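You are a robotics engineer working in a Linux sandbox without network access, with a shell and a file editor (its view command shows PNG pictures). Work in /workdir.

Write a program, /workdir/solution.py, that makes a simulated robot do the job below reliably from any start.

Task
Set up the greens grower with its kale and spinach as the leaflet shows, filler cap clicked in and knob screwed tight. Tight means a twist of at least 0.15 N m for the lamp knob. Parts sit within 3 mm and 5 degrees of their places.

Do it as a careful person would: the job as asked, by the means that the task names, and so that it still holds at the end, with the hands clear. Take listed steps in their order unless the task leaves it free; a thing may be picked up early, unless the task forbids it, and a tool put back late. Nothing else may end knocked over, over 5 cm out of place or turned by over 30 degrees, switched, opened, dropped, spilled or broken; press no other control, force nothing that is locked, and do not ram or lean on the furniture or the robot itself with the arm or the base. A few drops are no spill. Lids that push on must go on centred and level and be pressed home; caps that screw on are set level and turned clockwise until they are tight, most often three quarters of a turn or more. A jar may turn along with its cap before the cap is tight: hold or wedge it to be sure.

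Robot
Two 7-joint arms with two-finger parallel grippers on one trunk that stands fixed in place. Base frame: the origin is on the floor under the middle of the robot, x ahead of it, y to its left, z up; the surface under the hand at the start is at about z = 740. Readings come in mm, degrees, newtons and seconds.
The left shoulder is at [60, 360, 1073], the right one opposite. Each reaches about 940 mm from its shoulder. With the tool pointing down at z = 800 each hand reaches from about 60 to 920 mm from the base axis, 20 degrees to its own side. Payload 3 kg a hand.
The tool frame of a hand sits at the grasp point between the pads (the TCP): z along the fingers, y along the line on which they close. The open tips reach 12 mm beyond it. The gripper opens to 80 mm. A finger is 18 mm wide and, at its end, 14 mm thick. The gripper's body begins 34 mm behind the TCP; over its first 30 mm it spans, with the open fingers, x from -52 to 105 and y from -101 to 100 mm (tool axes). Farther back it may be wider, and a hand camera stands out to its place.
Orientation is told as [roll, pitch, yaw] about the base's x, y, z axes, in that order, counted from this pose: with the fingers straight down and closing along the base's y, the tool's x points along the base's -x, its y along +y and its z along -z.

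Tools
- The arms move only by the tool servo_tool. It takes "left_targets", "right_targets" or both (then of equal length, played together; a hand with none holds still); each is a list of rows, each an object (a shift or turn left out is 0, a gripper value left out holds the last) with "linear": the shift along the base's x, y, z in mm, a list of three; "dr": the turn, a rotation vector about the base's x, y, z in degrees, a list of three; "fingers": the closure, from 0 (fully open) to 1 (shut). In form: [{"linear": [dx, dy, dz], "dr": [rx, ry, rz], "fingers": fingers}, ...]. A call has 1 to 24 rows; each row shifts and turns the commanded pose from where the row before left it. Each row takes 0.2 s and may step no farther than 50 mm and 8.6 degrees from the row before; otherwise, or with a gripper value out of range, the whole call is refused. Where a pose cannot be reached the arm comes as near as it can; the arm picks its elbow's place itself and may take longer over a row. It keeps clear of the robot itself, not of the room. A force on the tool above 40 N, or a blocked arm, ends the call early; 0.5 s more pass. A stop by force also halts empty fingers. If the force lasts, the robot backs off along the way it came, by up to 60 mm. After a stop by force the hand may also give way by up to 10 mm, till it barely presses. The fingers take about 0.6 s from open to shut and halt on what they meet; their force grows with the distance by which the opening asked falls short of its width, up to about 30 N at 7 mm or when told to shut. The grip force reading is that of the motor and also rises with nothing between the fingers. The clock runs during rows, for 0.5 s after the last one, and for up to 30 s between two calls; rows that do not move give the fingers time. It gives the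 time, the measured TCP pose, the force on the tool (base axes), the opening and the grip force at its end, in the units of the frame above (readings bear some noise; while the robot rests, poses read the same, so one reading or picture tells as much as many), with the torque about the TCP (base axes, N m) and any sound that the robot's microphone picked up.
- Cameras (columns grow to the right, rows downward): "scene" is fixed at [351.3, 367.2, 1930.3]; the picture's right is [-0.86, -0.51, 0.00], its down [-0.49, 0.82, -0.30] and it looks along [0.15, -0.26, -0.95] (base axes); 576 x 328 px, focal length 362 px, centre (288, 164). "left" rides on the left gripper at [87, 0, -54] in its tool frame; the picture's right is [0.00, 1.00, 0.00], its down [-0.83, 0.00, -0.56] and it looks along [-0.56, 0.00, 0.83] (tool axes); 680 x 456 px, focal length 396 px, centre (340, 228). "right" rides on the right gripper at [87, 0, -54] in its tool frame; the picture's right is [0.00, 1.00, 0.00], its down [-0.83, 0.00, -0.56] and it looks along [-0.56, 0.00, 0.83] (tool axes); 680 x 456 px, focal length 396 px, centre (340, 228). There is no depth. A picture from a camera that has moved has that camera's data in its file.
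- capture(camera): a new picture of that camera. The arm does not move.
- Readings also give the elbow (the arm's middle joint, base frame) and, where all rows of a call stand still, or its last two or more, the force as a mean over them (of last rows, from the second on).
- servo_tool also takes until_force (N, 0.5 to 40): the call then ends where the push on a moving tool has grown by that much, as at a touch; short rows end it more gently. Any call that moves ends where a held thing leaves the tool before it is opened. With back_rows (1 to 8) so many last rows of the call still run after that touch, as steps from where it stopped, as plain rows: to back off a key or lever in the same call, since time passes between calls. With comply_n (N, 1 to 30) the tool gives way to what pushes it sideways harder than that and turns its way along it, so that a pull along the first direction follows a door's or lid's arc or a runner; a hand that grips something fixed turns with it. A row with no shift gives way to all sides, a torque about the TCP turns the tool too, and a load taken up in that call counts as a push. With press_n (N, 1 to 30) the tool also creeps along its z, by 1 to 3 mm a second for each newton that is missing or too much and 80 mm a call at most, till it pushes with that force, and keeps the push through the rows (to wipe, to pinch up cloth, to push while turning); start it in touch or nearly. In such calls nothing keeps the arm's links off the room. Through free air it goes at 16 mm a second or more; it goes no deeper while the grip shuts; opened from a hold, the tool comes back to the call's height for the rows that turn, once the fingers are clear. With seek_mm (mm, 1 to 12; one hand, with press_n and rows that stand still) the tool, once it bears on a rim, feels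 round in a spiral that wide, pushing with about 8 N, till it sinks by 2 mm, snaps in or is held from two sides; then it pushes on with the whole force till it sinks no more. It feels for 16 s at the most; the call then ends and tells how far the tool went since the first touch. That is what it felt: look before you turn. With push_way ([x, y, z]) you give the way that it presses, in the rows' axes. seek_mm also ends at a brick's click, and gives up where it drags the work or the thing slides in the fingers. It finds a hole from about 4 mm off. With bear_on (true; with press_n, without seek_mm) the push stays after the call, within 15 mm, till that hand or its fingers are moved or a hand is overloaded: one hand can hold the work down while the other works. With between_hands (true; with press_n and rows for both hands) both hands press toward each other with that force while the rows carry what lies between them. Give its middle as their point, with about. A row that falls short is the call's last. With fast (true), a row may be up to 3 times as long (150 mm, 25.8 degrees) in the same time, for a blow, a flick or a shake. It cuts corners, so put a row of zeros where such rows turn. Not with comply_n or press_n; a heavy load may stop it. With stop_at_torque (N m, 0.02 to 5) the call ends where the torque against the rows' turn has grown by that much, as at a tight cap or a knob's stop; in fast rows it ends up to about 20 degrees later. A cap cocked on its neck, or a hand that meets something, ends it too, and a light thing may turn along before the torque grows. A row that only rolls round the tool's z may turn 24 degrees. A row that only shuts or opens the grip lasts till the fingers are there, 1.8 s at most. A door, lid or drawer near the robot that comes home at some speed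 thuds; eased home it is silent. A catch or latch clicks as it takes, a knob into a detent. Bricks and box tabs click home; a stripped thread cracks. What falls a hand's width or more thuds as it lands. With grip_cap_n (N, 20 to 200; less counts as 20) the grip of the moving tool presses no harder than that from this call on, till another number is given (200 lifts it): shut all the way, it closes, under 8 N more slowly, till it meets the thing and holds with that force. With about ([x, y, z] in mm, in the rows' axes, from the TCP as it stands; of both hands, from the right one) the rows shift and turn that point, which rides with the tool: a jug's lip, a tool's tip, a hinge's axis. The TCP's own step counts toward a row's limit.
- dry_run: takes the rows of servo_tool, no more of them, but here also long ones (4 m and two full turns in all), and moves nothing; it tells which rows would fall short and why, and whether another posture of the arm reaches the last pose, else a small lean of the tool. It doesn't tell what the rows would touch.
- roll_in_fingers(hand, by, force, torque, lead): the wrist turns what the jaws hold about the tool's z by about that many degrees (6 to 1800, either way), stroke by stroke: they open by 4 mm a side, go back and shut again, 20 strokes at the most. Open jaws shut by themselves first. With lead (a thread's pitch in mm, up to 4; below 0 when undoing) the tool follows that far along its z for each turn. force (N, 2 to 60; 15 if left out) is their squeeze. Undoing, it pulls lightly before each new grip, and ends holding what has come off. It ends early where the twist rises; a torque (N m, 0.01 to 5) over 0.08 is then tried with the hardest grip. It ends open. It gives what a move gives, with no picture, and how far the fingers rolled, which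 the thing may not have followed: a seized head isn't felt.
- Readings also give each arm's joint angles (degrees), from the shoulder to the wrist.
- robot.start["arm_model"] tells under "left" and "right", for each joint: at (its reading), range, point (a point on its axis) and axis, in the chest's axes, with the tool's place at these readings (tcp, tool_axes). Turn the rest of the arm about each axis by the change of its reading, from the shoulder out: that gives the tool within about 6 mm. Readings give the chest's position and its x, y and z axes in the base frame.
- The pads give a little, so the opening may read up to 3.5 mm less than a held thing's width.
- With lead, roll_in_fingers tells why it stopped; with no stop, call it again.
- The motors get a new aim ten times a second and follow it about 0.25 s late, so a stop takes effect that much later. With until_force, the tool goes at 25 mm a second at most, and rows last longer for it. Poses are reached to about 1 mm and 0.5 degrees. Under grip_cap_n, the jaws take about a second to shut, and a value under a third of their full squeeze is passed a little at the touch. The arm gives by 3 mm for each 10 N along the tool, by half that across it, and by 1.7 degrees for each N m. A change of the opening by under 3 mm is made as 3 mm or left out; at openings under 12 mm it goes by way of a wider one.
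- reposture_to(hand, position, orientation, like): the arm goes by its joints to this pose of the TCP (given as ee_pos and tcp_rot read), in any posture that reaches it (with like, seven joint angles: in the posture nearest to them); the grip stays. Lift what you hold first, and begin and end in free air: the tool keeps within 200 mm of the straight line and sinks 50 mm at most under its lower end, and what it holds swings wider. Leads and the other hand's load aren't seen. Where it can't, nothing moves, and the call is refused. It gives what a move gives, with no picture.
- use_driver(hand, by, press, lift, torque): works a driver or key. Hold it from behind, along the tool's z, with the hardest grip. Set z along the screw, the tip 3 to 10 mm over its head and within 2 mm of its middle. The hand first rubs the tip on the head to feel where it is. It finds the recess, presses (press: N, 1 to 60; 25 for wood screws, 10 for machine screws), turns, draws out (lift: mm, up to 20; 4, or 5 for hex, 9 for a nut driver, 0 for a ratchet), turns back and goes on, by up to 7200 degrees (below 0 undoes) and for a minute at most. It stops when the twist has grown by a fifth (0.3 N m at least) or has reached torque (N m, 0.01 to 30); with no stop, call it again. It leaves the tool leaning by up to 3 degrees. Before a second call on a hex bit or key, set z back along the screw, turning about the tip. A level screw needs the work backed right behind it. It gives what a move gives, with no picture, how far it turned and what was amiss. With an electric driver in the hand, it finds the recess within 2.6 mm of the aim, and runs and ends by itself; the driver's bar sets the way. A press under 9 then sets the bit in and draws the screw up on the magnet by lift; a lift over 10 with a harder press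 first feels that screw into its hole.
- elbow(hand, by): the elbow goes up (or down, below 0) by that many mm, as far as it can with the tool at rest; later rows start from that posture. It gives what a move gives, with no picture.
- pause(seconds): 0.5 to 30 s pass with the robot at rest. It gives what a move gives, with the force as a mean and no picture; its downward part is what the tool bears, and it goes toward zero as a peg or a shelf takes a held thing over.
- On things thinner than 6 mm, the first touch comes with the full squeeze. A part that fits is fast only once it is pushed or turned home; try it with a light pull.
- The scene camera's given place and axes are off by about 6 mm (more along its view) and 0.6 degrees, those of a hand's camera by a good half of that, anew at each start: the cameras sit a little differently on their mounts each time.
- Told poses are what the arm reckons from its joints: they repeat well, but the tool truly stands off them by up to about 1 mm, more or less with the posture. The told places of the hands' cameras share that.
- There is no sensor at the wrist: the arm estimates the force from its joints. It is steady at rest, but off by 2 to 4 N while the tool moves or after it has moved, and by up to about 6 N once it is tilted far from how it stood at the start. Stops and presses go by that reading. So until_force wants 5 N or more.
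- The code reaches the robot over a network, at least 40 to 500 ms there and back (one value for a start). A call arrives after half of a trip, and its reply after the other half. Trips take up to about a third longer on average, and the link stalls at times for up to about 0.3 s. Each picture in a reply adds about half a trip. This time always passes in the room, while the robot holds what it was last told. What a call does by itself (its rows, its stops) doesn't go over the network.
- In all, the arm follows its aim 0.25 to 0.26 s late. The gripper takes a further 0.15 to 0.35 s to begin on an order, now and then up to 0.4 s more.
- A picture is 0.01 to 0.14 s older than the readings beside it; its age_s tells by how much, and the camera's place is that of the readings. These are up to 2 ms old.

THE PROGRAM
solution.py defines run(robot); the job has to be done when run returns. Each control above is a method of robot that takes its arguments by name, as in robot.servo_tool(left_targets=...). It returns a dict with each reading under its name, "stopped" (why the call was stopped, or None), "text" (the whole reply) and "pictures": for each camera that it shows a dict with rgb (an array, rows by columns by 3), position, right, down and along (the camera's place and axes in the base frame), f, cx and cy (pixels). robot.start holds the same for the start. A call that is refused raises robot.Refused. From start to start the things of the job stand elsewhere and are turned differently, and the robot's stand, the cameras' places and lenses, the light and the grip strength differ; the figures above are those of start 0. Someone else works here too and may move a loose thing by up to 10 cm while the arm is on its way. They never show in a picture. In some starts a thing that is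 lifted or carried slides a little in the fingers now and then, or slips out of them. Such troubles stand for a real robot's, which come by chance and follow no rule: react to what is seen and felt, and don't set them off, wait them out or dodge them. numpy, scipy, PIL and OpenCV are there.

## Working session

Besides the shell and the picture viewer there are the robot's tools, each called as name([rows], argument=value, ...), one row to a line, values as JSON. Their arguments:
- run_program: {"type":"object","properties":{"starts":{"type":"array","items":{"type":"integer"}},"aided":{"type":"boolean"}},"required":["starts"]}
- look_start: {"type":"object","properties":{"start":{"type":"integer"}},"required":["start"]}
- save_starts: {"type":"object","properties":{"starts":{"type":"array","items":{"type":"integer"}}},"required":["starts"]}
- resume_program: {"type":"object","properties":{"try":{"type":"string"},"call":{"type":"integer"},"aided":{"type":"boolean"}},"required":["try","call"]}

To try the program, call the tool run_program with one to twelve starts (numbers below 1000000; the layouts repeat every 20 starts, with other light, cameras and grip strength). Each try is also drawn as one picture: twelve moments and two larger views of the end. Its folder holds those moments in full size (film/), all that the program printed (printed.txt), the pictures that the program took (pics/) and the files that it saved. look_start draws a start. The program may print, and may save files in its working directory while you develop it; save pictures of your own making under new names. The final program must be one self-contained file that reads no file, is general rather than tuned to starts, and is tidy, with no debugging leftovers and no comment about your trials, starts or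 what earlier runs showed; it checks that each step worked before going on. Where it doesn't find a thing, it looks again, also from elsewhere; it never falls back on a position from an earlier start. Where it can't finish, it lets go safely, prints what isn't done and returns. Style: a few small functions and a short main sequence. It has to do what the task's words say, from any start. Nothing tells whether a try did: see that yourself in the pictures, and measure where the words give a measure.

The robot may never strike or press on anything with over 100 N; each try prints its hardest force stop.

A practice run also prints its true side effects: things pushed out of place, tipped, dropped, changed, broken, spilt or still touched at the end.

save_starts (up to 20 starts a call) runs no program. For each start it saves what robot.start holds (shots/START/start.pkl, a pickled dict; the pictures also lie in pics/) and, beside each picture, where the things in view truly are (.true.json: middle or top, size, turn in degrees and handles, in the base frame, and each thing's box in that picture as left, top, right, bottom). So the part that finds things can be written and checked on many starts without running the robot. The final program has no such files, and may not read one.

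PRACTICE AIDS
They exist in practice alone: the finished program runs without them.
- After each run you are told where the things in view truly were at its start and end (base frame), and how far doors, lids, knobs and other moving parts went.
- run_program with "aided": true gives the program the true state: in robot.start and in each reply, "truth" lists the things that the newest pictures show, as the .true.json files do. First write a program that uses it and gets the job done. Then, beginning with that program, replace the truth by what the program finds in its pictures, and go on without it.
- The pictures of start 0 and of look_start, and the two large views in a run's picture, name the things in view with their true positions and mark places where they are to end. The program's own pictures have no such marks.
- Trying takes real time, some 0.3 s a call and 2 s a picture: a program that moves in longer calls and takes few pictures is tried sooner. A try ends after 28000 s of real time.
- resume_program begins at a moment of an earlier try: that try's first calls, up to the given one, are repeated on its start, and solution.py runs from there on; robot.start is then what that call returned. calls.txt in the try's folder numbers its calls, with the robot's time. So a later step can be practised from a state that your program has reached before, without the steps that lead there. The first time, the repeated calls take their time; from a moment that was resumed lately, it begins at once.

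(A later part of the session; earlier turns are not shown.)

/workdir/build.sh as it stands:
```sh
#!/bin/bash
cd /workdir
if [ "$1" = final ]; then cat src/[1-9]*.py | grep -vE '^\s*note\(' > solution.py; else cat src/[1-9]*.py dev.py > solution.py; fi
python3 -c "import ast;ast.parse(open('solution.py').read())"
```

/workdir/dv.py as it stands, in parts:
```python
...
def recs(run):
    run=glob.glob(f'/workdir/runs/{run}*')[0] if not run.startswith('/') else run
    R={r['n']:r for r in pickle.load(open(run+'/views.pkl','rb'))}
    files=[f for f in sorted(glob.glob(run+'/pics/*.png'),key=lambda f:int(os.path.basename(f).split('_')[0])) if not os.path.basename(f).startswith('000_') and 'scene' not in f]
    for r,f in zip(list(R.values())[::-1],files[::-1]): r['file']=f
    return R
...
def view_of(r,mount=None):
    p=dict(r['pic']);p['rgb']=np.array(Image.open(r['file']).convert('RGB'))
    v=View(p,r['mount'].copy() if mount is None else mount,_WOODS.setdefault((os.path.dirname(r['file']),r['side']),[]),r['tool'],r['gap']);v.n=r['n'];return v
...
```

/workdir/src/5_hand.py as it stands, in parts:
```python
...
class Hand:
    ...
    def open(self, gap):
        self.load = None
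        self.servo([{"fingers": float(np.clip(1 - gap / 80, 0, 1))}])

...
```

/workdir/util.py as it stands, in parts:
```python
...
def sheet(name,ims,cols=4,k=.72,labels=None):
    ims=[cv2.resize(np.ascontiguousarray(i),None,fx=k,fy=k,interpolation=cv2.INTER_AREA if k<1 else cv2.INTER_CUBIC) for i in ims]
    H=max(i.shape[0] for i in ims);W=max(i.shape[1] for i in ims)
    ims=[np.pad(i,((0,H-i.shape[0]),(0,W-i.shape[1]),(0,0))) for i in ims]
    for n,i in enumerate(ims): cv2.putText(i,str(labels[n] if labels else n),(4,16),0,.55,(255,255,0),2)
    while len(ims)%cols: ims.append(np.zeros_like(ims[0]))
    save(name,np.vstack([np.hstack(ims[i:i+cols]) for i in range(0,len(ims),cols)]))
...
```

View /workdir/v/a.png

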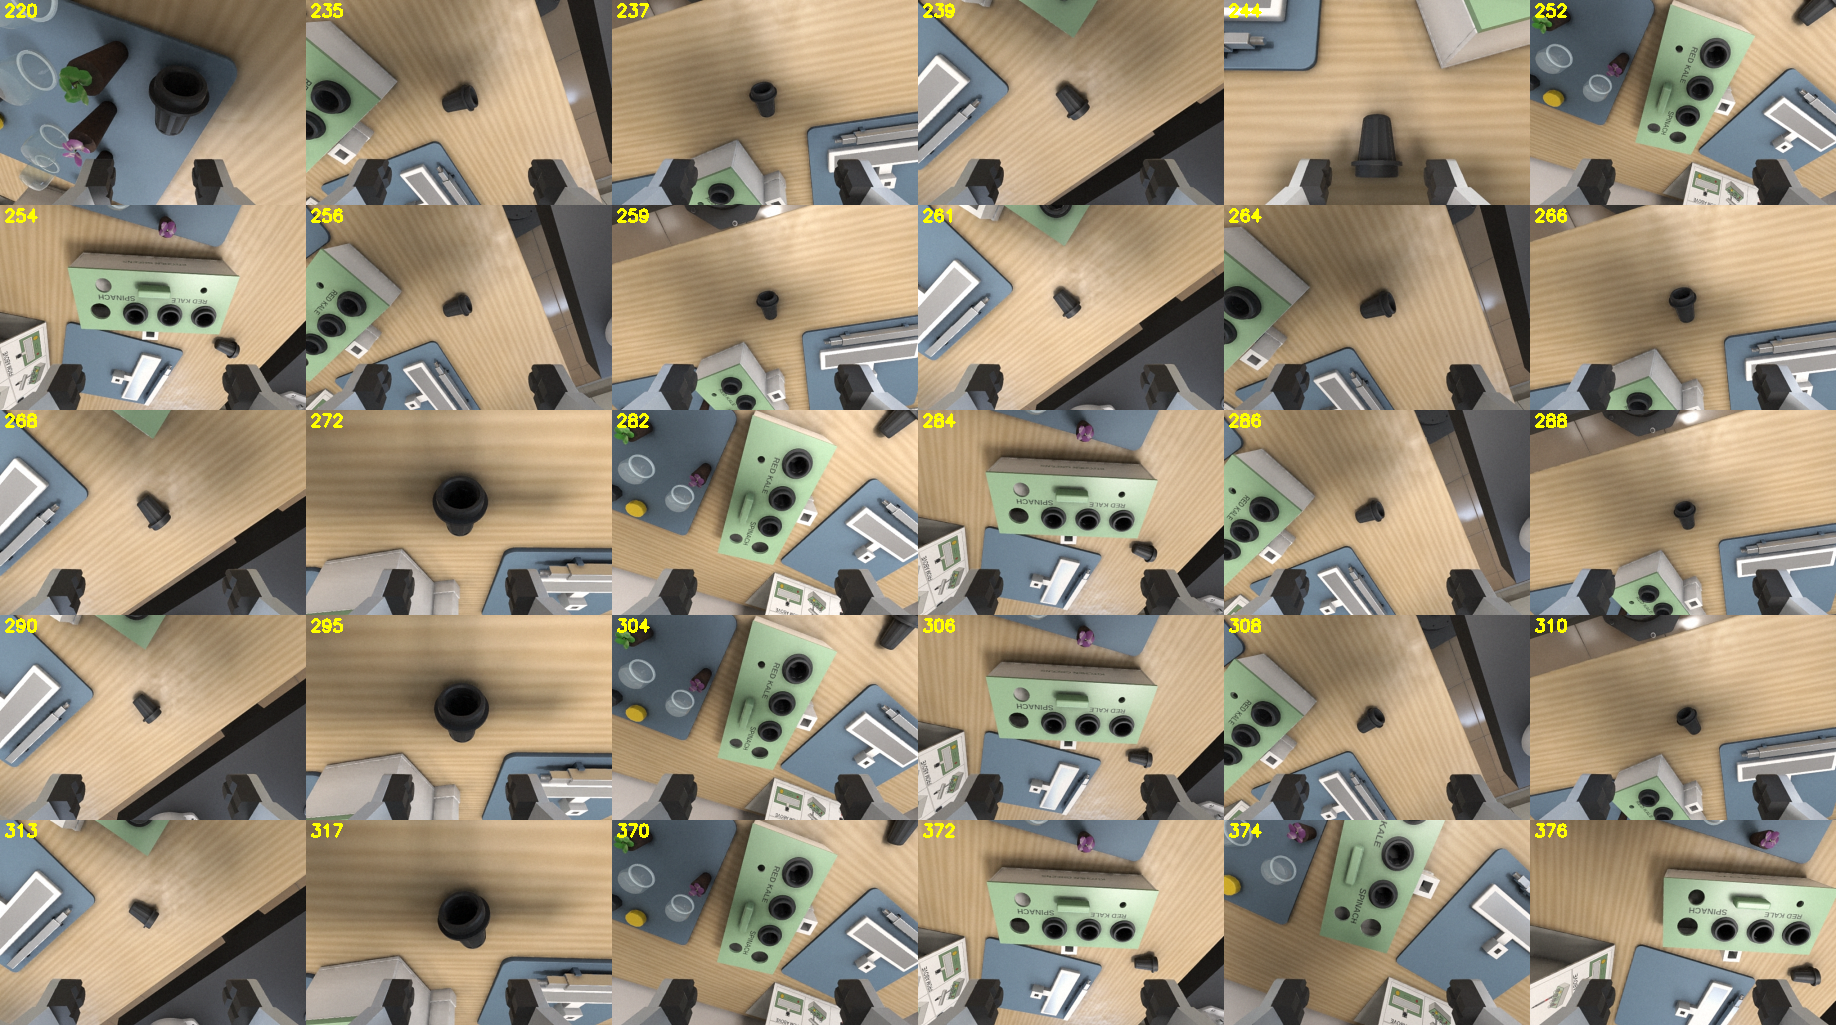

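```bash
cd /workdir && cp solution.py sol_v16.py && cp -r src src_v16 && cat > solution.py <<'EOF'
def run(robot):
    print(robot.start["text"])
    robot.capture(camera="right")
    r = robot.servo_tool(right_targets=[{"fingers": 1.0}, {}], grip_cap_n=200)
    print(r["text"], r["stopped"])
    robot.capture(camera="right")
    r = robot.pause(seconds=1)
    print(r["text"], r["stopped"])
    robot.capture(camera="right")
EOF
cat resume.sh; cat dev.py | head -80
```

```text
#!/bin/bash
# usage: resume.sh RUN step [upto]
cd /workdir; ./build.sh; d=$(ls -d runs/$1*|head -1); f=$d/state$(printf %02d $2).z
echo "_STATE='$(base64 -w0 $f)';_UPTO=${3:-99}" >> solution.py; grep "STEP $2 " $d/log.txt; basename $d


# ======== development hooks
import pickle as _pk, traceback as _tb, time as _time
_LOG=open('log.txt','w');_N=[0];_VIEWS=[];_T=[0];_PIC=[0]
def note(*a): print('%.0f'%_T[0],*a,file=_LOG,flush=True)
def brief(t,views=None): return (t.shape.name[:3], *t.middle.round().astype(int).tolist(), round(tilt(t.pose)), round(float(merit(t, views) if views else t.support), 2), *([round(float(t.greenness), 2)] if t.shape is PLUG else []))
_DROP=0;_rng=np.random.default_rng()
class _Proxy:
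    def __init__(s,r): s.r=r;s.start=r.start;s.Refused=r.Refused
    def __getattr__(s,n):
        def f(**k):
            _N[0]+=1
            try: rep=getattr(s.r,n)(**k)
            except s.r.Refused as e: _REF[0]+=1;note('   #%d REFUSED'%_N[0],n,e,*[np.round(k[a]).tolist() for a in('position','orientation','like') if a in k]);raise
            _T[0]=rep.get('time_s',_T[0])
            if n=='dry_run': return rep
            if n=='capture':
                _PIC[0]=rep['pictures'][k['camera']];note('   #%d capture'%_N[0],k['camera']);return rep
            h=k.get('hand') or k.get('camera') or ('left' if 'left_targets' in k else 'right')
            rows=k.get(h+'_targets');d={a:b for a,b in k.items() if a not in(h+'_targets','hand','like','position','orientation','push_way')}
            if rows: d['n']=len(rows);d['d']=np.sum([r.get('linear',[0,0,0]) for r in rows],0).round(1).tolist()
            if rows and 'fingers' in rows[0]: d['f']=round(rows[0]['fingers'],2)
            extra=[l for l in rep['text'].split('\n') if l.strip() and not l.startswith(('left_','right_','time_s','chest','left joints','right joints'))]
            note('   #%d'%_N[0],n[:5],h[0],d,rep[h+'_ee_pos'],rep[h+'_tcp_rot'],'F',rep[h+'_wrist_force'],'g',rep[h+'_finger_gap'],rep[h+'_finger_force'],('STOP '+str(rep['stopped']).split('; the commanded')[0].replace('the force on the tool changed by as much as was asked','force').replace('stopped in ','')) if rep['stopped'] else '',' / '.join(l for l in extra if not l.startswith('stopped in'))[:500] if n!='capture' else '')
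            return rep
        return f
_look=Hand.look
def _look2(self):
    v=_look(self);v.n=_N[0];v.side=self.side;v.gap=self.gap;v.tool=self.pose
    _VIEWS.append(dict(n=v.n,side=v.side,pic={k:x for k,x in _PIC[0].items() if k!='rgb'},tool=v.tool,gap=v.gap,mount=self.mount.copy(),fits=[]));return v
Hand.look=_look2
_fit=fit
def fit(things,views,doubt,others=(),*a,**k):
    before=[t.pose.copy() for t in things];_fit(things,views,doubt,others,*a,**k)
    if len(views)<=2 and _DEPTH[0]==0 and things:
        A=k.get('axes',np.eye(3))
        for t,b in zip(things,before):
            note('  fit',t.shape.name,[v.n for v in views],'d',((t.middle-apply(b,t.shape.middle))@A).round(2),(turn_between(b,t.pose)@A).round(1),'sup %.2f'%t.support)
            for v in views:
                for r in _VIEWS:
                    if r['n']==v.n: r['fits'].append(dict(name=t.shape.name,before=b,after=t.pose.copy(),doubt=doubt,axes=A,others=[(o.shape.name,o.pose.copy()) for o in others if o is not t]))
_DEPTH=[0]
def _quiet(f):
    def g(*a,**k):
        _DEPTH[0]+=1
        try: return f(*a,**k)
        finally: _DEPTH[0]-=1
    return g
find,find_fallen,right_way_round,borne_out=map(_quiet,(find,find_fallen,right_way_round,borne_out))
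_SH={s.name:s for s in (TANK,DECK,LAMP,POST,PUMP,BASKET,PLUG,DOME,GAUGE,CAP,KNOB)}
import io as _io,zlib as _z,base64 as _b
def _dump(h):
    def t(x): return x and (x.shape.name,x.pose,x.support,x.greenness,STEPS.index(x.seat) if x.seat else None)
    sc=h[0].scene
    return dict(loose=[t(x) for x in sc.loose],grower=[t(x) for x in sc.grower],maps={k:v for k,v in sc.__dict__.items() if k not in('loose','grower')},
        hands={x.side:{k:(v if k!='reply' else {a:b for a,b in v.items() if a!='pictures'}) for k,v in x.__dict__.items() if k not in('robot','scene','load','other')} for x in h})
_install=install;_SAVED=set()
def install(hand,seat):
    k=STEPS.index(seat)
    if k>=_UPTO: raise KeyError('upto')
    if k not in _SAVED:
        _SAVED.add(k);d=_dump((hand,hand.other));d['k']=k;d['n']=_N[0]
        note('STEP',k,seat.name,'after call',_N[0]-_REF[0])
        open('state%02d.z'%k,'wb').write(_z.compress(_pk.dumps(d)))
    return _install(hand,seat)
_recover=recover
def recover(hand,seat):
    if not(hand.load or hand.other.load):
        d=_dump((hand,hand.other));d['k']=STEPS.index(seat);d['n']=_N[0];d['troubled']=1
        note('RECOVER',_N[0],'after call',_N[0]-_REF[0]);open('state%02d.z'%_N[0],'wb').write(_z.compress(_pk.dumps(d)))
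    return _recover(hand,seat)
def _load(robot,d):
    _N[0]=d['n'];sc=Scene();sc.__dict__.update(d['maps'])
    sc.loose,sc.grower=([Thing(_SH[x[0]],*x[1:3],0,x[3],STEPS[x[4]] if len(x)>4 and x[4] is not None else None) for x in d[k]] for k in('loose','grower'));H=[]
    for t,s in zip(sc.grower[1:],STEPS): t.seat=t.seat or s
    for side in('left','right'):
        h=Hand.__new__(Hand);h.__dict__.update(d['hands'][side]);h.robot=robot;h.scene=sc;h.load=None;h.__dict__.setdefault('refused',[]);h.__dict__.setdefault('rigs',[]);h.__dict__.setdefault('woods',[]);h.pose=h.read_pose();H.append(h)
    H[0].other,H[1].other=H[1],H[0];return H
def _resume(robot):
```

resume_program(try="029_start119", call=84)

```text
start 119: the program ran to its end; ended at 188 s after 5 calls; force stops 0; side effects: none; picture: runs/030_start119/film.png
truly, at the start (base frame, mm): grower tank middle [598.0, 27.0, 775.0], turned 12.0 degrees; water pump middle [763.0, -132.0, 771.0], turned -90.0 degrees; planting deck middle [716.0, 299.0, 765.0], turned -95.0 degrees; net basket middle [543.0, -132.0, 774.0], turned -90.0 degrees; kale plug middle [601.0, -298.0, 773.0], turned -157.0 degrees; clear dome middle [691.0, -132.0, 767.0], turned -90.0 degrees; net basket middle [543.0, -204.0, 774.0], turned -90.0 degrees; kale plug middle [613.0, -110.0, 773.0], turned 39.0 degrees; clear dome middle [670.0, -213.0, 767.0], turned -80.0 degrees; net basket middle [543.0, -276.0, 774.0], turned -90.0 degrees; spinach plug middle [600.0, -361.0, 773.0], turned -127.0 degrees; clear dome middle [682.0, -310.0, 767.0], turned 11.0 degrees; net basket middle [388.0, -160.0, 766.0], turned 45.0 degrees; spinach plug middle [595.0, -217.0, 773.0], turned 112.0 degrees; clear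 dome middle [676.0, -384.0, 767.0], turned -13.0 degrees; water gauge middle [763.0, -348.0, 784.0], turned -90.0 degrees
truly, at the end (base frame, mm): grower tank middle [598.0, 27.0, 775.0], turned 12.0 degrees; water pump middle [607.0, -15.0, 770.0], turned 12.0 degrees; planting deck middle [603.0, 9.0, 820.0], turned 12.0 degrees; net basket middle [543.0, -132.0, 774.0], turned -90.0 degrees; kale plug middle [601.0, -298.0, 773.0], turned -157.0 degrees; clear dome middle [691.0, -132.0, 767.0], turned -90.0 degrees; net basket middle [543.0, -204.0, 774.0], turned -90.0 degrees; kale plug middle [613.0, -110.0, 773.0], turned 39.0 degrees; clear dome middle [670.0, -213.0, 767.0], turned -80.0 degrees; net basket middle [541.0, -343.0, 766.0], turned -142.0 degrees; spinach plug middle [600.0, -361.0, 773.0], turned -126.0 degrees; clear dome middle [682.0, -310.0, 767.0], turned 11.0 degrees; net basket middle [388.0, -160.0, 766.0], turned 45.0 degrees; spinach plug middle [595.0, -217.0, 773.0], turned 112.0 degrees; clear dome middle [676.0, -384.0, 767.0], turned -12.0 degrees; water gauge middle [763.0, -348.0, 784.0], turned -90.0 degrees
time_s: 184.5
left_ee_pos: [380.4, 540.0, 1060.2]
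left_tcp_rot: [0.0, -0.1, 0.2]
left_wrist_force: [0.9, -1.1, -0.4]
left_moment: [-0.03, 0.24, -0.08]
left_finger_gap: 22.1
left_finger_force: 0.0
left_joint angles: [-28.7, -31.6, -0.6, 151.3, -0.4, 60.2, -28.9]
left_elbow: [-24.1, 315.0, 1385.0]
right_ee_pos: [542.4, -276.8, 805.0]
right_tcp_rot: [0.2, 0.0, 8.4]
right_wrist_force: [-0.1, -0.6, -1.2]
right_moment: [-0.15, -0.29, 0.14]
right_finger_gap: 45.6
right_finger_force: 0.1
right_joint angles: [9.4, 20.3, 0.4, 138.8, 0.2, 20.9, 1.2]
right_elbow: [244.1, -328.9, 1341.0]
right joints allow a turn about the tool's z of: [160.0, -250.0]
chest position: [-0.2, -0.1, 1072.9]
chest axes: [[1.0, 0.0, 0.0001], [0.0, 1.0, 0.0], [-0.0001, 0.0, 1.0]]
time_s: 186.1
left_ee_pos: [380.4, 540.0, 1060.2]
left_tcp_rot: [0.0, -0.1, 0.2]
left_wrist_force: [1.2, -1.1, -0.4]
left_mean force: [1.13, -1.22, -0.44]
left_moment: [-0.06, 0.25, -0.06]
left_finger_gap: 22.1
left_finger_force: 0.0
left_joint angles: [-28.7, -31.6, -0.6, 151.3, -0.4, 60.2, -28.9]
left_elbow: [-24.1, 315.0, 1385.0]
right_ee_pos: [542.3, -276.8, 805.0]
right_tcp_rot: [0.2, -0.1, 8.4]
right_wrist_force: [0.0, -0.6, -1.3]
right_mean force: [0.01, -0.57, -1.33]
right_moment: [-0.15, -0.29, 0.13]
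right_finger_gap: 0.0
right_finger_force: 21.4
right_joint angles: [9.4, 20.2, 0.4, 138.8, 0.2, 20.9, 1.2]
right_elbow: [244.1, -328.9, 1341.0]
right joints allow a turn about the tool's z of: [160.0, -250.0]
chest position: [-0.1, -0.1, 1072.9]
chest axes: [[1.0, 0.0, 0.0], [0.0, 1.0, 0.0], [0.0, 0.0, 1.0]] None
time_s: 187.8
left_ee_pos: [380.4, 540.0, 1060.2]
left_tcp_rot: [0.0, -0.1, 0.2]
left_wrist_force: [1.1, -1.2, -0.5]
left_mean force: [1.13, -1.22, -0.46]
left_moment: [-0.03, 0.23, -0.08]
left_finger_gap: 22.1
left_finger_force: 0.1
left_joint angles: [-28.7, -31.6, -0.6, 151.3, -0.4, 60.2, -28.9]
left_elbow: [-24.1, 315.0, 1385.0]
right_ee_pos: [542.3, -276.8, 805.0]
right_tcp_rot: [0.2, 0.0, 8.4]
right_wrist_force: [0.0, -0.5, -1.3]
right_mean force: [0.01, -0.57, -1.33]
right_moment: [-0.16, -0.29, 0.13]
right_finger_gap: 0.0
right_finger_force: 21.5
right_joint angles: [9.4, 20.2, 0.4, 138.8, 0.2, 20.9, 1.2]
right_elbow: [244.1, -328.9, 1341.0]
chest position: [-0.1, -0.1, 1072.9]
chest axes: [[1.0, 0.0, 0.0], [0.0, 1.0, 0.0], [0.0, 0.0, 1.0]] None
```

```bash
cd /workdir && ls runs/030_start119/pics runs/030_start119/film; python3 -c "
from dv import *
import glob
fs=sorted(glob.glob('runs/030_start119/pics/*right.png'))
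print(fs)
sheet('a',[np.array(Image.open(f).convert('RGB')) for f in fs[-4:]],2,1.2,[f[-14:] for f in fs[-4:]])
"
```

```text
runs/030_start119/film:
00_0s.png
01_12s.png
02_37s.png
03_73s.png
04_86s.png
05_97s.png
06_121s.png
07_135s.png
08_150s.png
09_168s.png
10_178s.png
11_188s.png

runs/030_start119/pics:
103_right.json
103_right.png
105_right.json
105_right.png
108_right.json
108_right.png
['runs/030_start119/pics/103_right.png', 'runs/030_start119/pics/105_right.png', 'runs/030_start119/pics/108_right.png']
```

View /workdir/v/a.png

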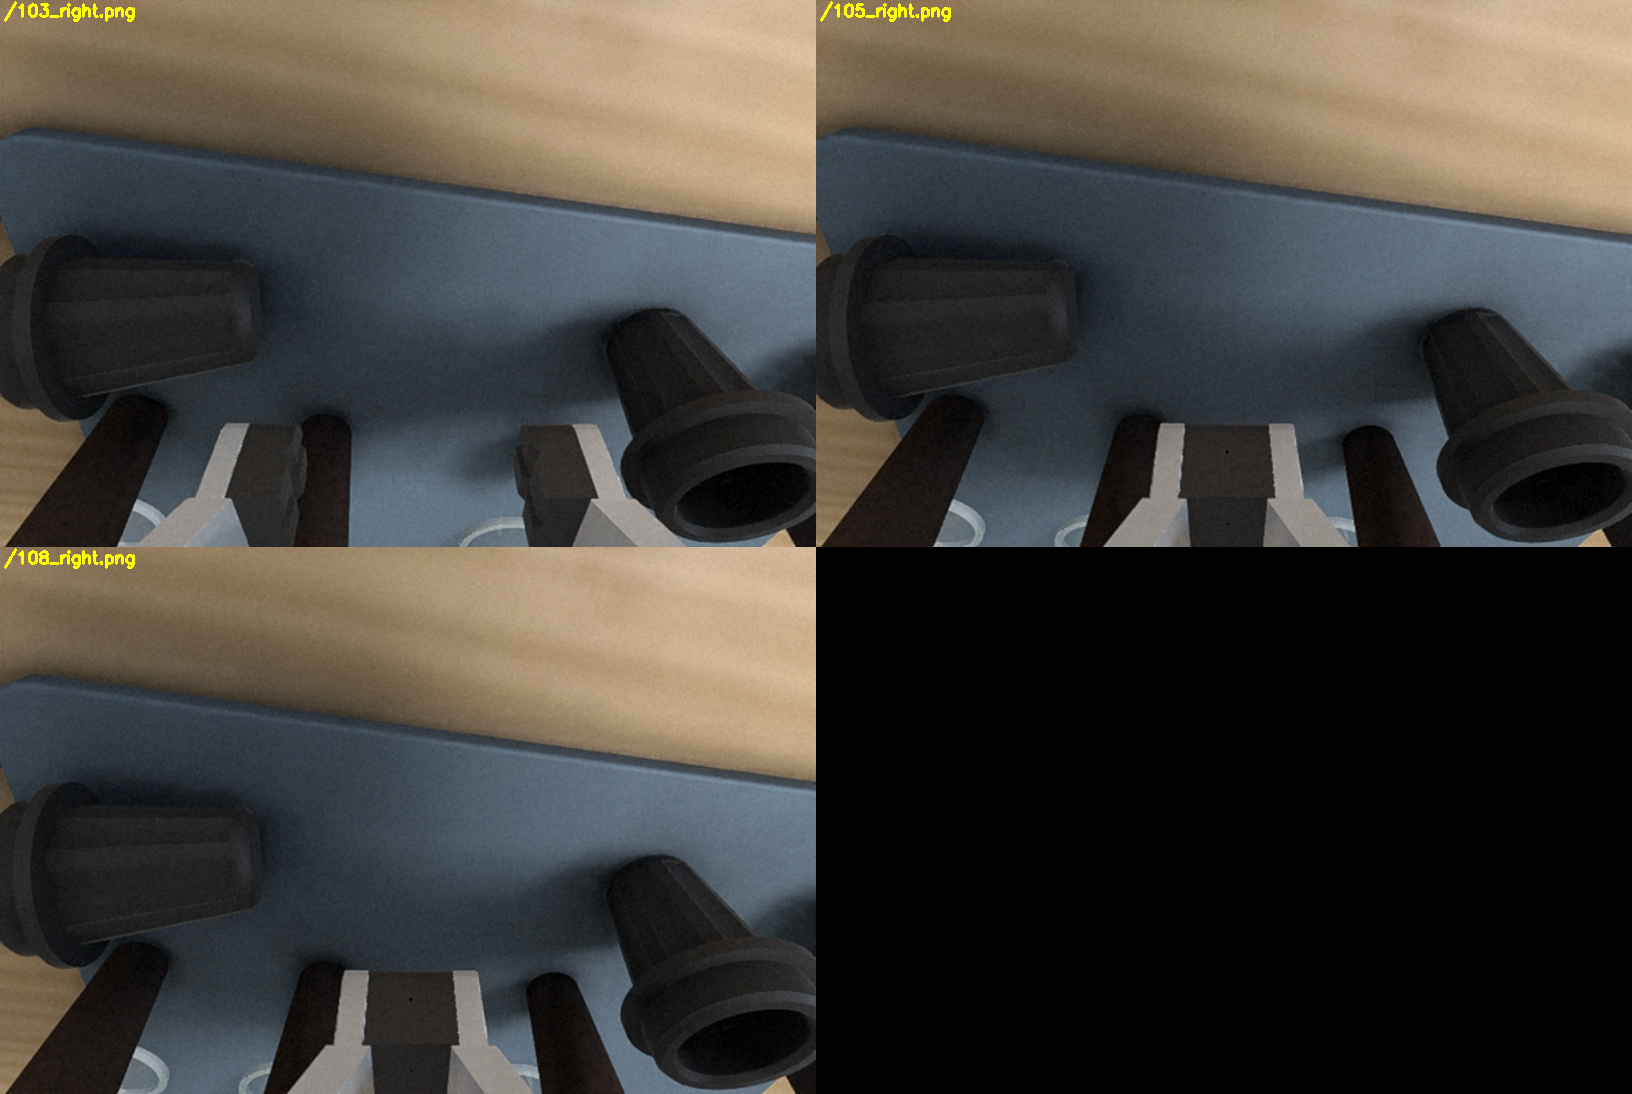

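```bash
cd /workdir && cat > solution.py <<'EOF'
def show(r, what):
    print(what, r["right_ee_pos"], r["right_tcp_rot"], r["right_wrist_force"], r["right_finger_gap"], r["right_finger_force"], r.get("stopped"), r["text"].partition("heard")[2][:80])
def run(robot):
    show(robot.start, "start")
    robot.capture(camera="right")
    show(robot.servo_tool(right_targets=[{"fingers": 1.0}, {}], grip_cap_n=200), "shut")
    robot.capture(camera="right")
    show(robot.servo_tool(right_targets=[{"linear": [0, 0, 10]}] * 3), "lift")
    robot.capture(camera="right")
    show(robot.servo_tool(right_targets=[{"linear": [0, 0, 30]}] * 3), "lift")
    robot.capture(camera="right")
EOF
```

```text
(no output)
```

resume_program(try="029_start119", call=216)

```text
start 119: the program ran to its end; ended at 442 s after 7 calls; force stops 0; side effects: grower basket d on the floor; picture: runs/031_start119/film.png
truly, at the start (base frame, mm): grower tank middle [598.0, 27.0, 775.0], turned 12.0 degrees; water pump middle [763.0, -132.0, 771.0], turned -90.0 degrees; planting deck middle [716.0, 299.0, 765.0], turned -95.0 degrees; net basket middle [543.0, -132.0, 774.0], turned -90.0 degrees; kale plug middle [601.0, -298.0, 773.0], turned -157.0 degrees; clear dome middle [691.0, -132.0, 767.0], turned -90.0 degrees; net basket middle [543.0, -204.0, 774.0], turned -90.0 degrees; kale plug middle [613.0, -110.0, 773.0], turned 39.0 degrees; clear dome middle [670.0, -213.0, 767.0], turned -80.0 degrees; net basket middle [543.0, -276.0, 774.0], turned -90.0 degrees; spinach plug middle [600.0, -361.0, 773.0], turned -127.0 degrees; clear dome middle [682.0, -310.0, 767.0], turned 11.0 degrees; net basket middle [388.0, -160.0, 766.0], turned 45.0 degrees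; spinach plug middle [595.0, -217.0, 773.0], turned 112.0 degrees; clear dome middle [676.0, -384.0, 767.0], turned -13.0 degrees; water gauge middle [763.0, -348.0, 784.0], turned -90.0 degrees
truly, at the end (base frame, mm): grower tank middle [598.0, 27.0, 775.0], turned 12.0 degrees; water pump middle [607.0, -15.0, 770.0], turned 12.0 degrees; planting deck middle [556.0, -370.0, 790.0], turned 87.0 degrees; net basket middle [540.0, -397.0, 773.0], turned 11.0 degrees; clear dome middle [691.0, -132.0, 767.0], turned -90.0 degrees; net basket middle [537.0, -455.0, 766.0], turned -11.0 degrees; kale plug middle [613.0, -110.0, 773.0], turned 39.0 degrees; clear dome middle [670.0, -213.0, 767.0], turned -80.0 degrees; net basket middle [551.0, -313.0, 766.0], turned -136.0 degrees; spinach plug middle [600.0, -309.0, 774.0], turned -35.0 degrees; clear dome middle [682.0, -310.0, 767.0], turned 11.0 degrees; net basket middle [427.0, -1128.0, 18.0], turned 66.0 degrees; spinach plug middle [595.0, -217.0, 773.0], turned 112.0 degrees; clear dome middle [676.0, -384.0, 767.0], turned -12.0 degrees; water gauge middle [763.0, -348.0, 784.0], turned -90.0 degrees; lamp post middle [504.0, 318.0, 763.0], turned 18.0 degrees
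start [373.4, 116.2, 763.1] [-0.1, 44.9, 175.6] [-2.3, -2.2, 0.0] 53.5 0.1 None 
shut [373.4, 116.3, 763.3] [0.0, 45.4, 175.6] [-1.3, -2.4, 0.1] 0.0 20.3 None 
lift [373.1, 116.1, 793.4] [0.0, 45.4, 175.6] [-0.6, -1.1, -0.8] 0.0 20.2 None 
lift [373.0, 115.6, 883.4] [0.0, 45.3, 175.6] [-0.5, -1.1, -1.9] 0.0 20.1 None
```

```bash
cd /workdir && ./build.sh && wc -l solution.py && cat sm.sh lg.sh && sed -n 80,140p dev.py
```

```text
1949 solution.py
#!/bin/bash
# compact summary of runs
for d in /workdir/runs/$1*; do echo "== $(basename $d) $(tail -1 $d/calls.txt|cut -c1-16) step $(grep STEP $d/log.txt|tail -1|cut -d' ' -f3)"; awk '{if($2~/^#/){n=$2}; if($0~/MISHAP|SLID|REFUSED|aside|Error|slide |limit|crack|INJECT|inspect|after seek/){$1=n;print}}' $d/log.txt | sed 's/; the commanded.*//;s/stopped in row//;s/{.*STOP//' | cut -c1-${2:-130} | head -${3:-14}; done
#!/bin/bash
# usage: lg.sh run from to
f=$(ls -d /workdir/runs/$1*|head -1)/log.txt
awk -v a=${2:-0} -v b=${3:-99999} '{if($2~/^#/){n=substr($2,2)+0}; if(n>=a&&n<=b)print}' $f | grep -v capture | sed "s/'grip_cap_n'/cap/;s/'until_force'/until/;s/'//g;s/, /,/g;s/  */ /g;s/: /:/g" | cut -c1-${4:-260}
def _resume(robot):
    d=_pk.loads(_z.decompress(_b.b64decode(_STATE)));H=_load(robot,d)
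    try:
        if _EXP: _EXP(*H)
        if d.get('troubled'):
            s=STEPS[d['k']];recover(H[s.shape not in KIT['left']],s)
        assemble(*H)
    except Mishap as m: print('stopped',m)
    withdraw(H[1]);withdraw(H[0])
_swing=Hand.swing;_DROPPED=Counter()
def _swing2(self,goal):
    if self.load and _DROP and _rng.random()<_DROP/(1+3*_DROPPED[self.load.shape]):
        _DROPPED[self.load.shape]+=1;way=(goal-self.aim)[:3,3]*_rng.uniform(0,1);way[2]=0
        n=int(length(way)/45)+4;rows=[{'linear':(way/n).tolist()} for _ in range(n)];rows[-4]['fingers']=1-(self.width+7)/80
        note('INJECT',self.load.shape.name);self.servo(rows);self.servo([{'fingers':1.}]);self.aim=self.pose
    _swing(self,goal)
Hand.swing=_swing2
_EXP=None;_REF=[0]
_run=run;_STATE=None;_UPTO=99
def run(robot):
    try: (_resume if _STATE else _run)(_Proxy(robot))
    except Exception as e: note(_tb.format_exc());print('EXC',repr(e)[:150])
    finally:
        _pk.dump(_VIEWS,open('views.pkl','wb'))
```

run_program(starts=[119,111])

```text
start 119: the program ran to its end; ended at 786 s after 421 calls; force stops 0; side effects: none; picture: runs/032_start119/film.png
truly, at the start (base frame, mm): grower tank middle [598.0, 27.0, 775.0], turned 12.0 degrees; water pump middle [763.0, -132.0, 771.0], turned -90.0 degrees; planting deck middle [716.0, 299.0, 765.0], turned -95.0 degrees; net basket middle [543.0, -132.0, 774.0], turned -90.0 degrees; kale plug middle [601.0, -298.0, 773.0], turned -157.0 degrees; clear dome middle [691.0, -132.0, 767.0], turned -90.0 degrees; net basket middle [543.0, -204.0, 774.0], turned -90.0 degrees; kale plug middle [613.0, -110.0, 773.0], turned 39.0 degrees; clear dome middle [670.0, -213.0, 767.0], turned -80.0 degrees; net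 basket middle [543.0, -276.0, 774.0], turned -90.0 degrees; spinach plug middle [600.0, -361.0, 773.0], turned -127.0 degrees; clear dome middle [682.0, -310.0, 767.0], turned 11.0 degrees; net basket middle [388.0, -160.0, 766.0], turned 45.0 degrees; spinach plug middle [595.0, -217.0, 773.0], turned 112.0 degrees; clear dome middle [676.0, -384.0, 767.0], turned -13.0 degrees; water gauge middle [763.0, -348.0, 784.0], turned -90.0 degrees
truly, at the end (base frame, mm): grower tank middle [598.0, 27.0, 775.0], turned 12.0 degrees; planting deck middle [603.0, 10.0, 820.0], turned 12.0 degrees; net basket middle [628.0, 33.0, 801.0], turned -78.0 degrees; kale plug middle [510.0, 8.0, 804.0], turned -135.0 degrees; clear dome middle [687.0, 46.0, 837.0], turned -129.0 degrees; net basket middle [570.0, 21.0, 801.0], turned -57.0 degrees; kale plug middle [570.0, 21.0, 804.0], turned 24.0 degrees; clear dome middle [511.0, 9.0, 837.0], turned -59.0 degrees; net basket middle [510.0, 9.0, 801.0], turned -68.0 degrees; spinach plug middle [628.0, 32.0, 804.0], turned -94.0 degrees; clear dome middle [570.0, 21.0, 837.0], turned -28.0 degrees; net basket middle [687.0, 46.0, 801.0], turned 47.0 degrees; spinach plug middle [687.0, 47.0, 804.0], turned 132.0 degrees; clear dome middle [628.0, 33.0, 837.0], turned 17.0 degrees; lamp post middle [587.0, 84.0, 863.0], turned -168.0 degrees; lamp hood middle [594.0, 46.0, 941.0], turned 10.0 degrees

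start 111: the program ran to its end; ended at 900 s after 492 calls; force stops 0; side effects: none; picture: runs/032_start111/film.png
truly, at the start (base frame, mm): grower tank middle [619.0, 170.0, 775.0], turned 156.0 degrees; water pump middle [813.0, -32.0, 771.0], turned -90.0 degrees; planting deck middle [768.0, 462.0, 765.0], turned -97.0 degrees; net basket middle [593.0, -32.0, 774.0], turned -90.0 degrees; kale plug middle [667.0, -176.0, 773.0], turned -90.0 degrees; clear dome middle [744.0, -8.0, 767.0], turned 6.0 degrees; net basket middle [593.0, -104.0, 774.0], turned -90.0 degrees; kale plug middle [676.0, -47.0, 773.0], turned 106.0 degrees; clear dome middle [776.0, -107.0, 767.0], turned -49.0 degrees; net basket middle [593.0, -176.0, 774.0], turned -90.0 degrees; spinach plug middle [667.0, -248.0, 773.0], turned -90.0 degrees; clear dome middle [741.0, -176.0, 767.0], turned -90.0 degrees; spinach plug middle [660.0, -133.0, 773.0], turned 153.0 degrees; clear dome middle [720.0, -297.0, 765.0], turned 8.0 degrees; water gauge middle [813.0, -248.0, 784.0], turned -90.0 degrees; lamp post middle [557.0, 492.0, 763.0], turned 48.0 degrees
truly, at the end (base frame, mm): grower tank middle [553.0, 141.0, 775.0], turned 146.0 degrees; planting deck middle [563.0, 157.0, 820.0], turned 146.0 degrees; kale plug middle [577.0, 125.0, 804.0], turned -102.0 degrees; clear dome middle [526.0, 139.0, 841.0], turned -21.0 degrees; net basket middle [528.0, 158.0, 801.0], turned -84.0 degrees; kale plug middle [629.0, 93.0, 804.0], turned 117.0 degrees; clear dome middle [628.0, 92.0, 837.0], turned -65.0 degrees; net basket middle [578.0, 126.0, 801.0], turned -102.0 degrees; spinach plug middle [477.0, 192.0, 804.0], turned -52.0 degrees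; clear dome middle [578.0, 126.0, 837.0], turned 6.0 degrees; net basket middle [477.0, 192.0, 801.0], turned 153.0 degrees; spinach plug middle [528.0, 158.0, 804.0], turned 173.0 degrees; clear dome middle [477.0, 192.0, 837.0], turned 105.0 degrees; lamp post middle [521.0, 93.0, 863.0], turned 56.0 degrees; lamp hood middle [544.0, 124.0, 941.0], turned 144.0 degrees; filler cap middle [515.0, 229.0, 818.0], turned -162.0 degrees
Trying the basket again, as the basket is not where it was.
```

```bash
cd /workdir && ./sm.sh 032 200 30; grep STEP runs/032_start111/log.txt
```

```text
== 032_start111 490 899.9 s repo step 18
#17 slide [49. 56. -0.] [ -0. 0. -10.] [40. 58. 58.]
#136 SLID? basket 3 0 0.74
#165 MISHAP the basket is not where it was
#183 inspect ('bas', 421, -43, 768, 25, 0.63) [('bas', 419, -38, 766, 0, 0.88)]
#215 SLID? plug 7 0 0.54
#372 aside right filler cap 0 to (0, False) [444. -12.] True
#384 SLID? filler cap 3 0 0.89
#396 inspect ('fil', 444, -12, 750, 0, 0.0) [('fil', 443, -13, 750, 0, 0.63)]
#437 #437 REFUSED reposture_to it found no way there; nothing moved [370.0, 180.0, 1058.0] [0.0, -8.0, -30.0] [63.0, 14.0, -0.0, 103.0, -9.0, 64.0, 96.0]
#438 #438 REFUSED reposture_to it found no way there; nothing moved [286.0, 93.0, 1004.0] [0.0, -23.0, 0.0] [68.0, -5.0, 0.0, 138.0, -32.0, 43.0, 91.0]
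== 032_start119 421 786.1 s repo step 18
#186 SLID? plug 3 0 0.54
#389 SLID? lamp 3 0 0.82
109 STEP 0 pump after call 50
167 STEP 1 deck after call 78
202 STEP 2 basket after call 102
228 STEP 3 basket after call 122
252 STEP 4 basket after call 141
274 STEP 5 basket after call 160
342 STEP 6 kale plug after call 201
364 STEP 7 kale plug after call 220
384 STEP 8 spinach plug after call 239
406 STEP 9 spinach plug after call 258
430 STEP 10 dome after call 277
451 STEP 11 dome after call 296
475 STEP 12 dome after call 315
498 STEP 13 dome after call 334
523 STEP 14 gauge after call 353
547 STEP 15 filler cap after call 372
611 STEP 16 post after call 415
666 STEP 17 lamp after call 447
691 STEP 18 knob after call 465
```

View /workdir/runs/032_start111/film.png

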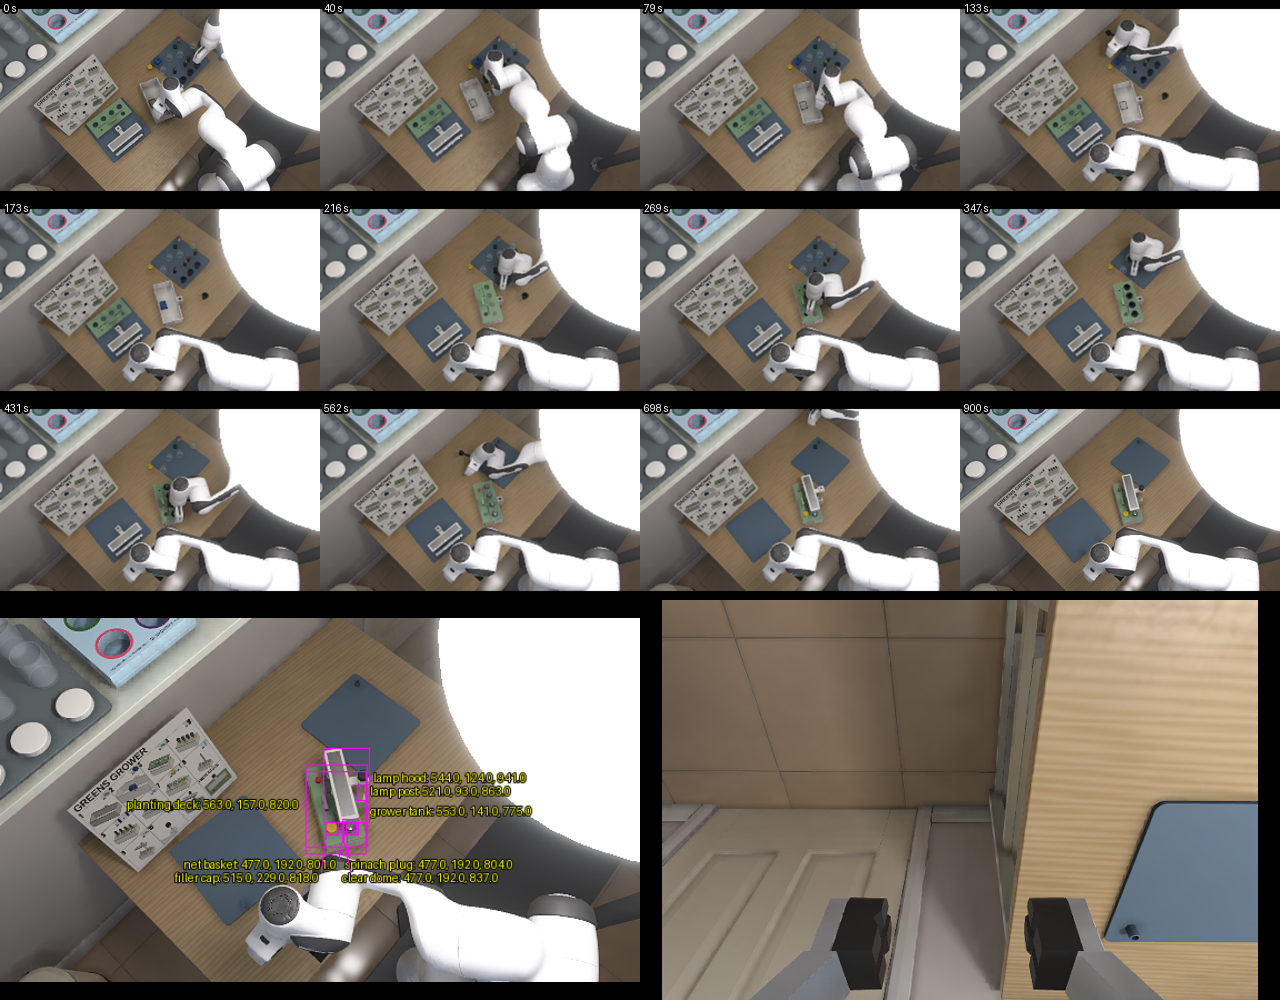

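```bash
cd /workdir && ./lg.sh 032_start111 315 335 230; grep "seated dome" runs/032_start111/log.txt; python3 - <<'EOF'
from dv import *
R=recs('032_start111')
ns=[n for n in R if 325<=n<=470]
print(ns)
sheet('a',[view_of(R[n]).rgb.astype(np.uint8) for n in ns[:30]],6,.45,[f"{n}{R[n]['side'][0]}" for n in ns[:30]])
EOF
```

```text
475 fit dome [315] d [-0.17 0.14 0.07] [-0.1 -0.2 -0.1] sup 0.90
475 seated dome [-0.1 0.1 0.1] 0.2 0.9 0.51
475 STEP 12 dome after call 315
475 plan dome 5
477 #316 servo r {n:2,d:[0.0,0.0,59.9]} [577.2,123.5,943.9] [0.1,-0.4,106.7] F [-0.8,0.6,-1.2] g 52.1 0.0 
479 #317 repos r {} [742.7,-7.9,944.0] [0.0,-0.1,20.4] F [-1.4,1.0,-0.7] g 52.1 0.1 
480 #318 servo r {n:1,d:[0,0,0],f:0.33} [742.7,-7.8,944.1] [0.0,-0.1,20.3] F [-1.3,1.0,-0.3] g 52.1 0.1 
481 #319 servo r {n:3,d:[0.0,0.0,-119.9]} [742.3,-7.6,823.5] [0.0,0.0,20.3] F [-0.8,0.4,-1.0] g 52.1 0.0 
481 fit dome [320] d [-0.27 0.13 -0.08] [-0. 0. -0.2] sup 0.95
482 #321 servo r {n:1,d:[-0.3,0.1,-30.1]} [742.0,-7.7,793.9] [0.0,-0.1,20.3] F [-1.4,-0.4,-2.3] g 52.1 0.2 
484 #322 servo r {until:8,n:6,d:[0.0,0.0,-30.0]} [742.1,-7.4,764.1] [0.0,-0.1,20.3] F [-0.8,-0.9,0.5] g 52.1 0.1 
486 #323 servo r {cap:20,n:2,d:[0,0,0],f:1.0} [742.4,-7.6,764.2] [0.0,-0.1,20.4] F [-0.9,-0.5,0.3] g 41.2 17.8 
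487 #324 servo r {n:3,d:[0.0,0.0,30.0]} [742.2,-7.6,794.2] [0.0,-0.1,20.4] F [-1.5,-0.6,-3.6] g 41.2 18.7 
489 #325 servo r {n:4,d:[0.0,0.0,150.0]} [741.9,-7.8,944.1] [0.0,0.0,20.3] F [-0.9,-1.1,-1.7] g 41.2 18.3 
490 #326 repos r {} [525.3,157.7,944.1] [-0.1,-0.1,6.5] F [-0.1,-1.3,0.1] g 41.2 18.2 
490 fit dome [327] d [-1.26 1.22 0.1 ] [-0.1 0.1 0. ] sup 0.96
490 fit deck [327] d [0.13 0.81 0.01] [-0. -0. -0.1] sup 0.79
491 #328 servo r {n:2,d:[-1.0,-0.5,-78.3]} [525.4,157.4,866.0] [-0.1,-0.2,6.6] F [-2.3,-2.2,0.6] g 41.2 18.1 
491 fit dome [329] d [-0.1 0.08 0.08] [ 0. -0. 0.] sup 0.95
491 fit deck [329] d [ 0.04 -0.25 0.16] [ 0. -0. 0.] sup 0.74
492 #330 servo r {n:2,d:[-0.0,-0.3,-17.8]} [524.6,156.9,848.6] [-0.1,-0.1,6.6] F [-2.1,-1.4,-0.7] g 41.2 18.1 
495 #331 servo r {until:6,n:14,d:[0.0,0.0,-26.0]} [525.0,157.4,834.2] [-0.1,-0.1,6.6] F [-1.0,-1.0,0.1] g 41.2 17.9 STOP row 11 (right hand):force 
495 depth dome [ 0.34 0.39 -0.05]
496 #332 servo r {n:1,d:[0,0,0],f:0.36} [525.0,157.4,834.1] [-0.1,-0.1,6.6] F [-1.0,-0.8,-0.4] g 51.1 0.0 
498 #333 servo r {n:4,d:[0.0,0.0,50.0]} [524.7,156.9,883.7] [-0.1,-0.1,6.6] F [-1.5,-0.9,-3.5] g 51.1 0.1 
498 fit dome [334] d [-0.24 -0.09 0.28] [-0.1 0.2 -0.1] sup 0.95
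498 seated dome [-0.3 -0.1 0.3] 0.2 0.95 0.39
498 STEP 13 dome after call 334
498 plan dome 20
499 #335 servo r {n:2,d:[0.0,0.0,60.1]} [524.7,156.7,943.7] [-0.1,-0.1,6.6] F [-0.9,-0.1,-1.9] g 51.1 0.0 
451 seated dome [-0.5 -0.4 -0.2] 0.4 0.84 0.36
475 seated dome [-0.1  0.1  0.1] 0.2 0.9 0.51
498 seated dome [-0.3 -0.1  0.3] 0.2 0.95 0.39
523 seated dome [-1.  -0.6  0.2] 0.5 0.96 0.33
[327, 329, 334, 339, 346, 348, 353, 358, 365, 367, 372, 377, 384, 392, 394, 396, 400, 407, 409, 415, 420, 422, 426, 436, 447, 449, 453, 460, 462, 467]
```

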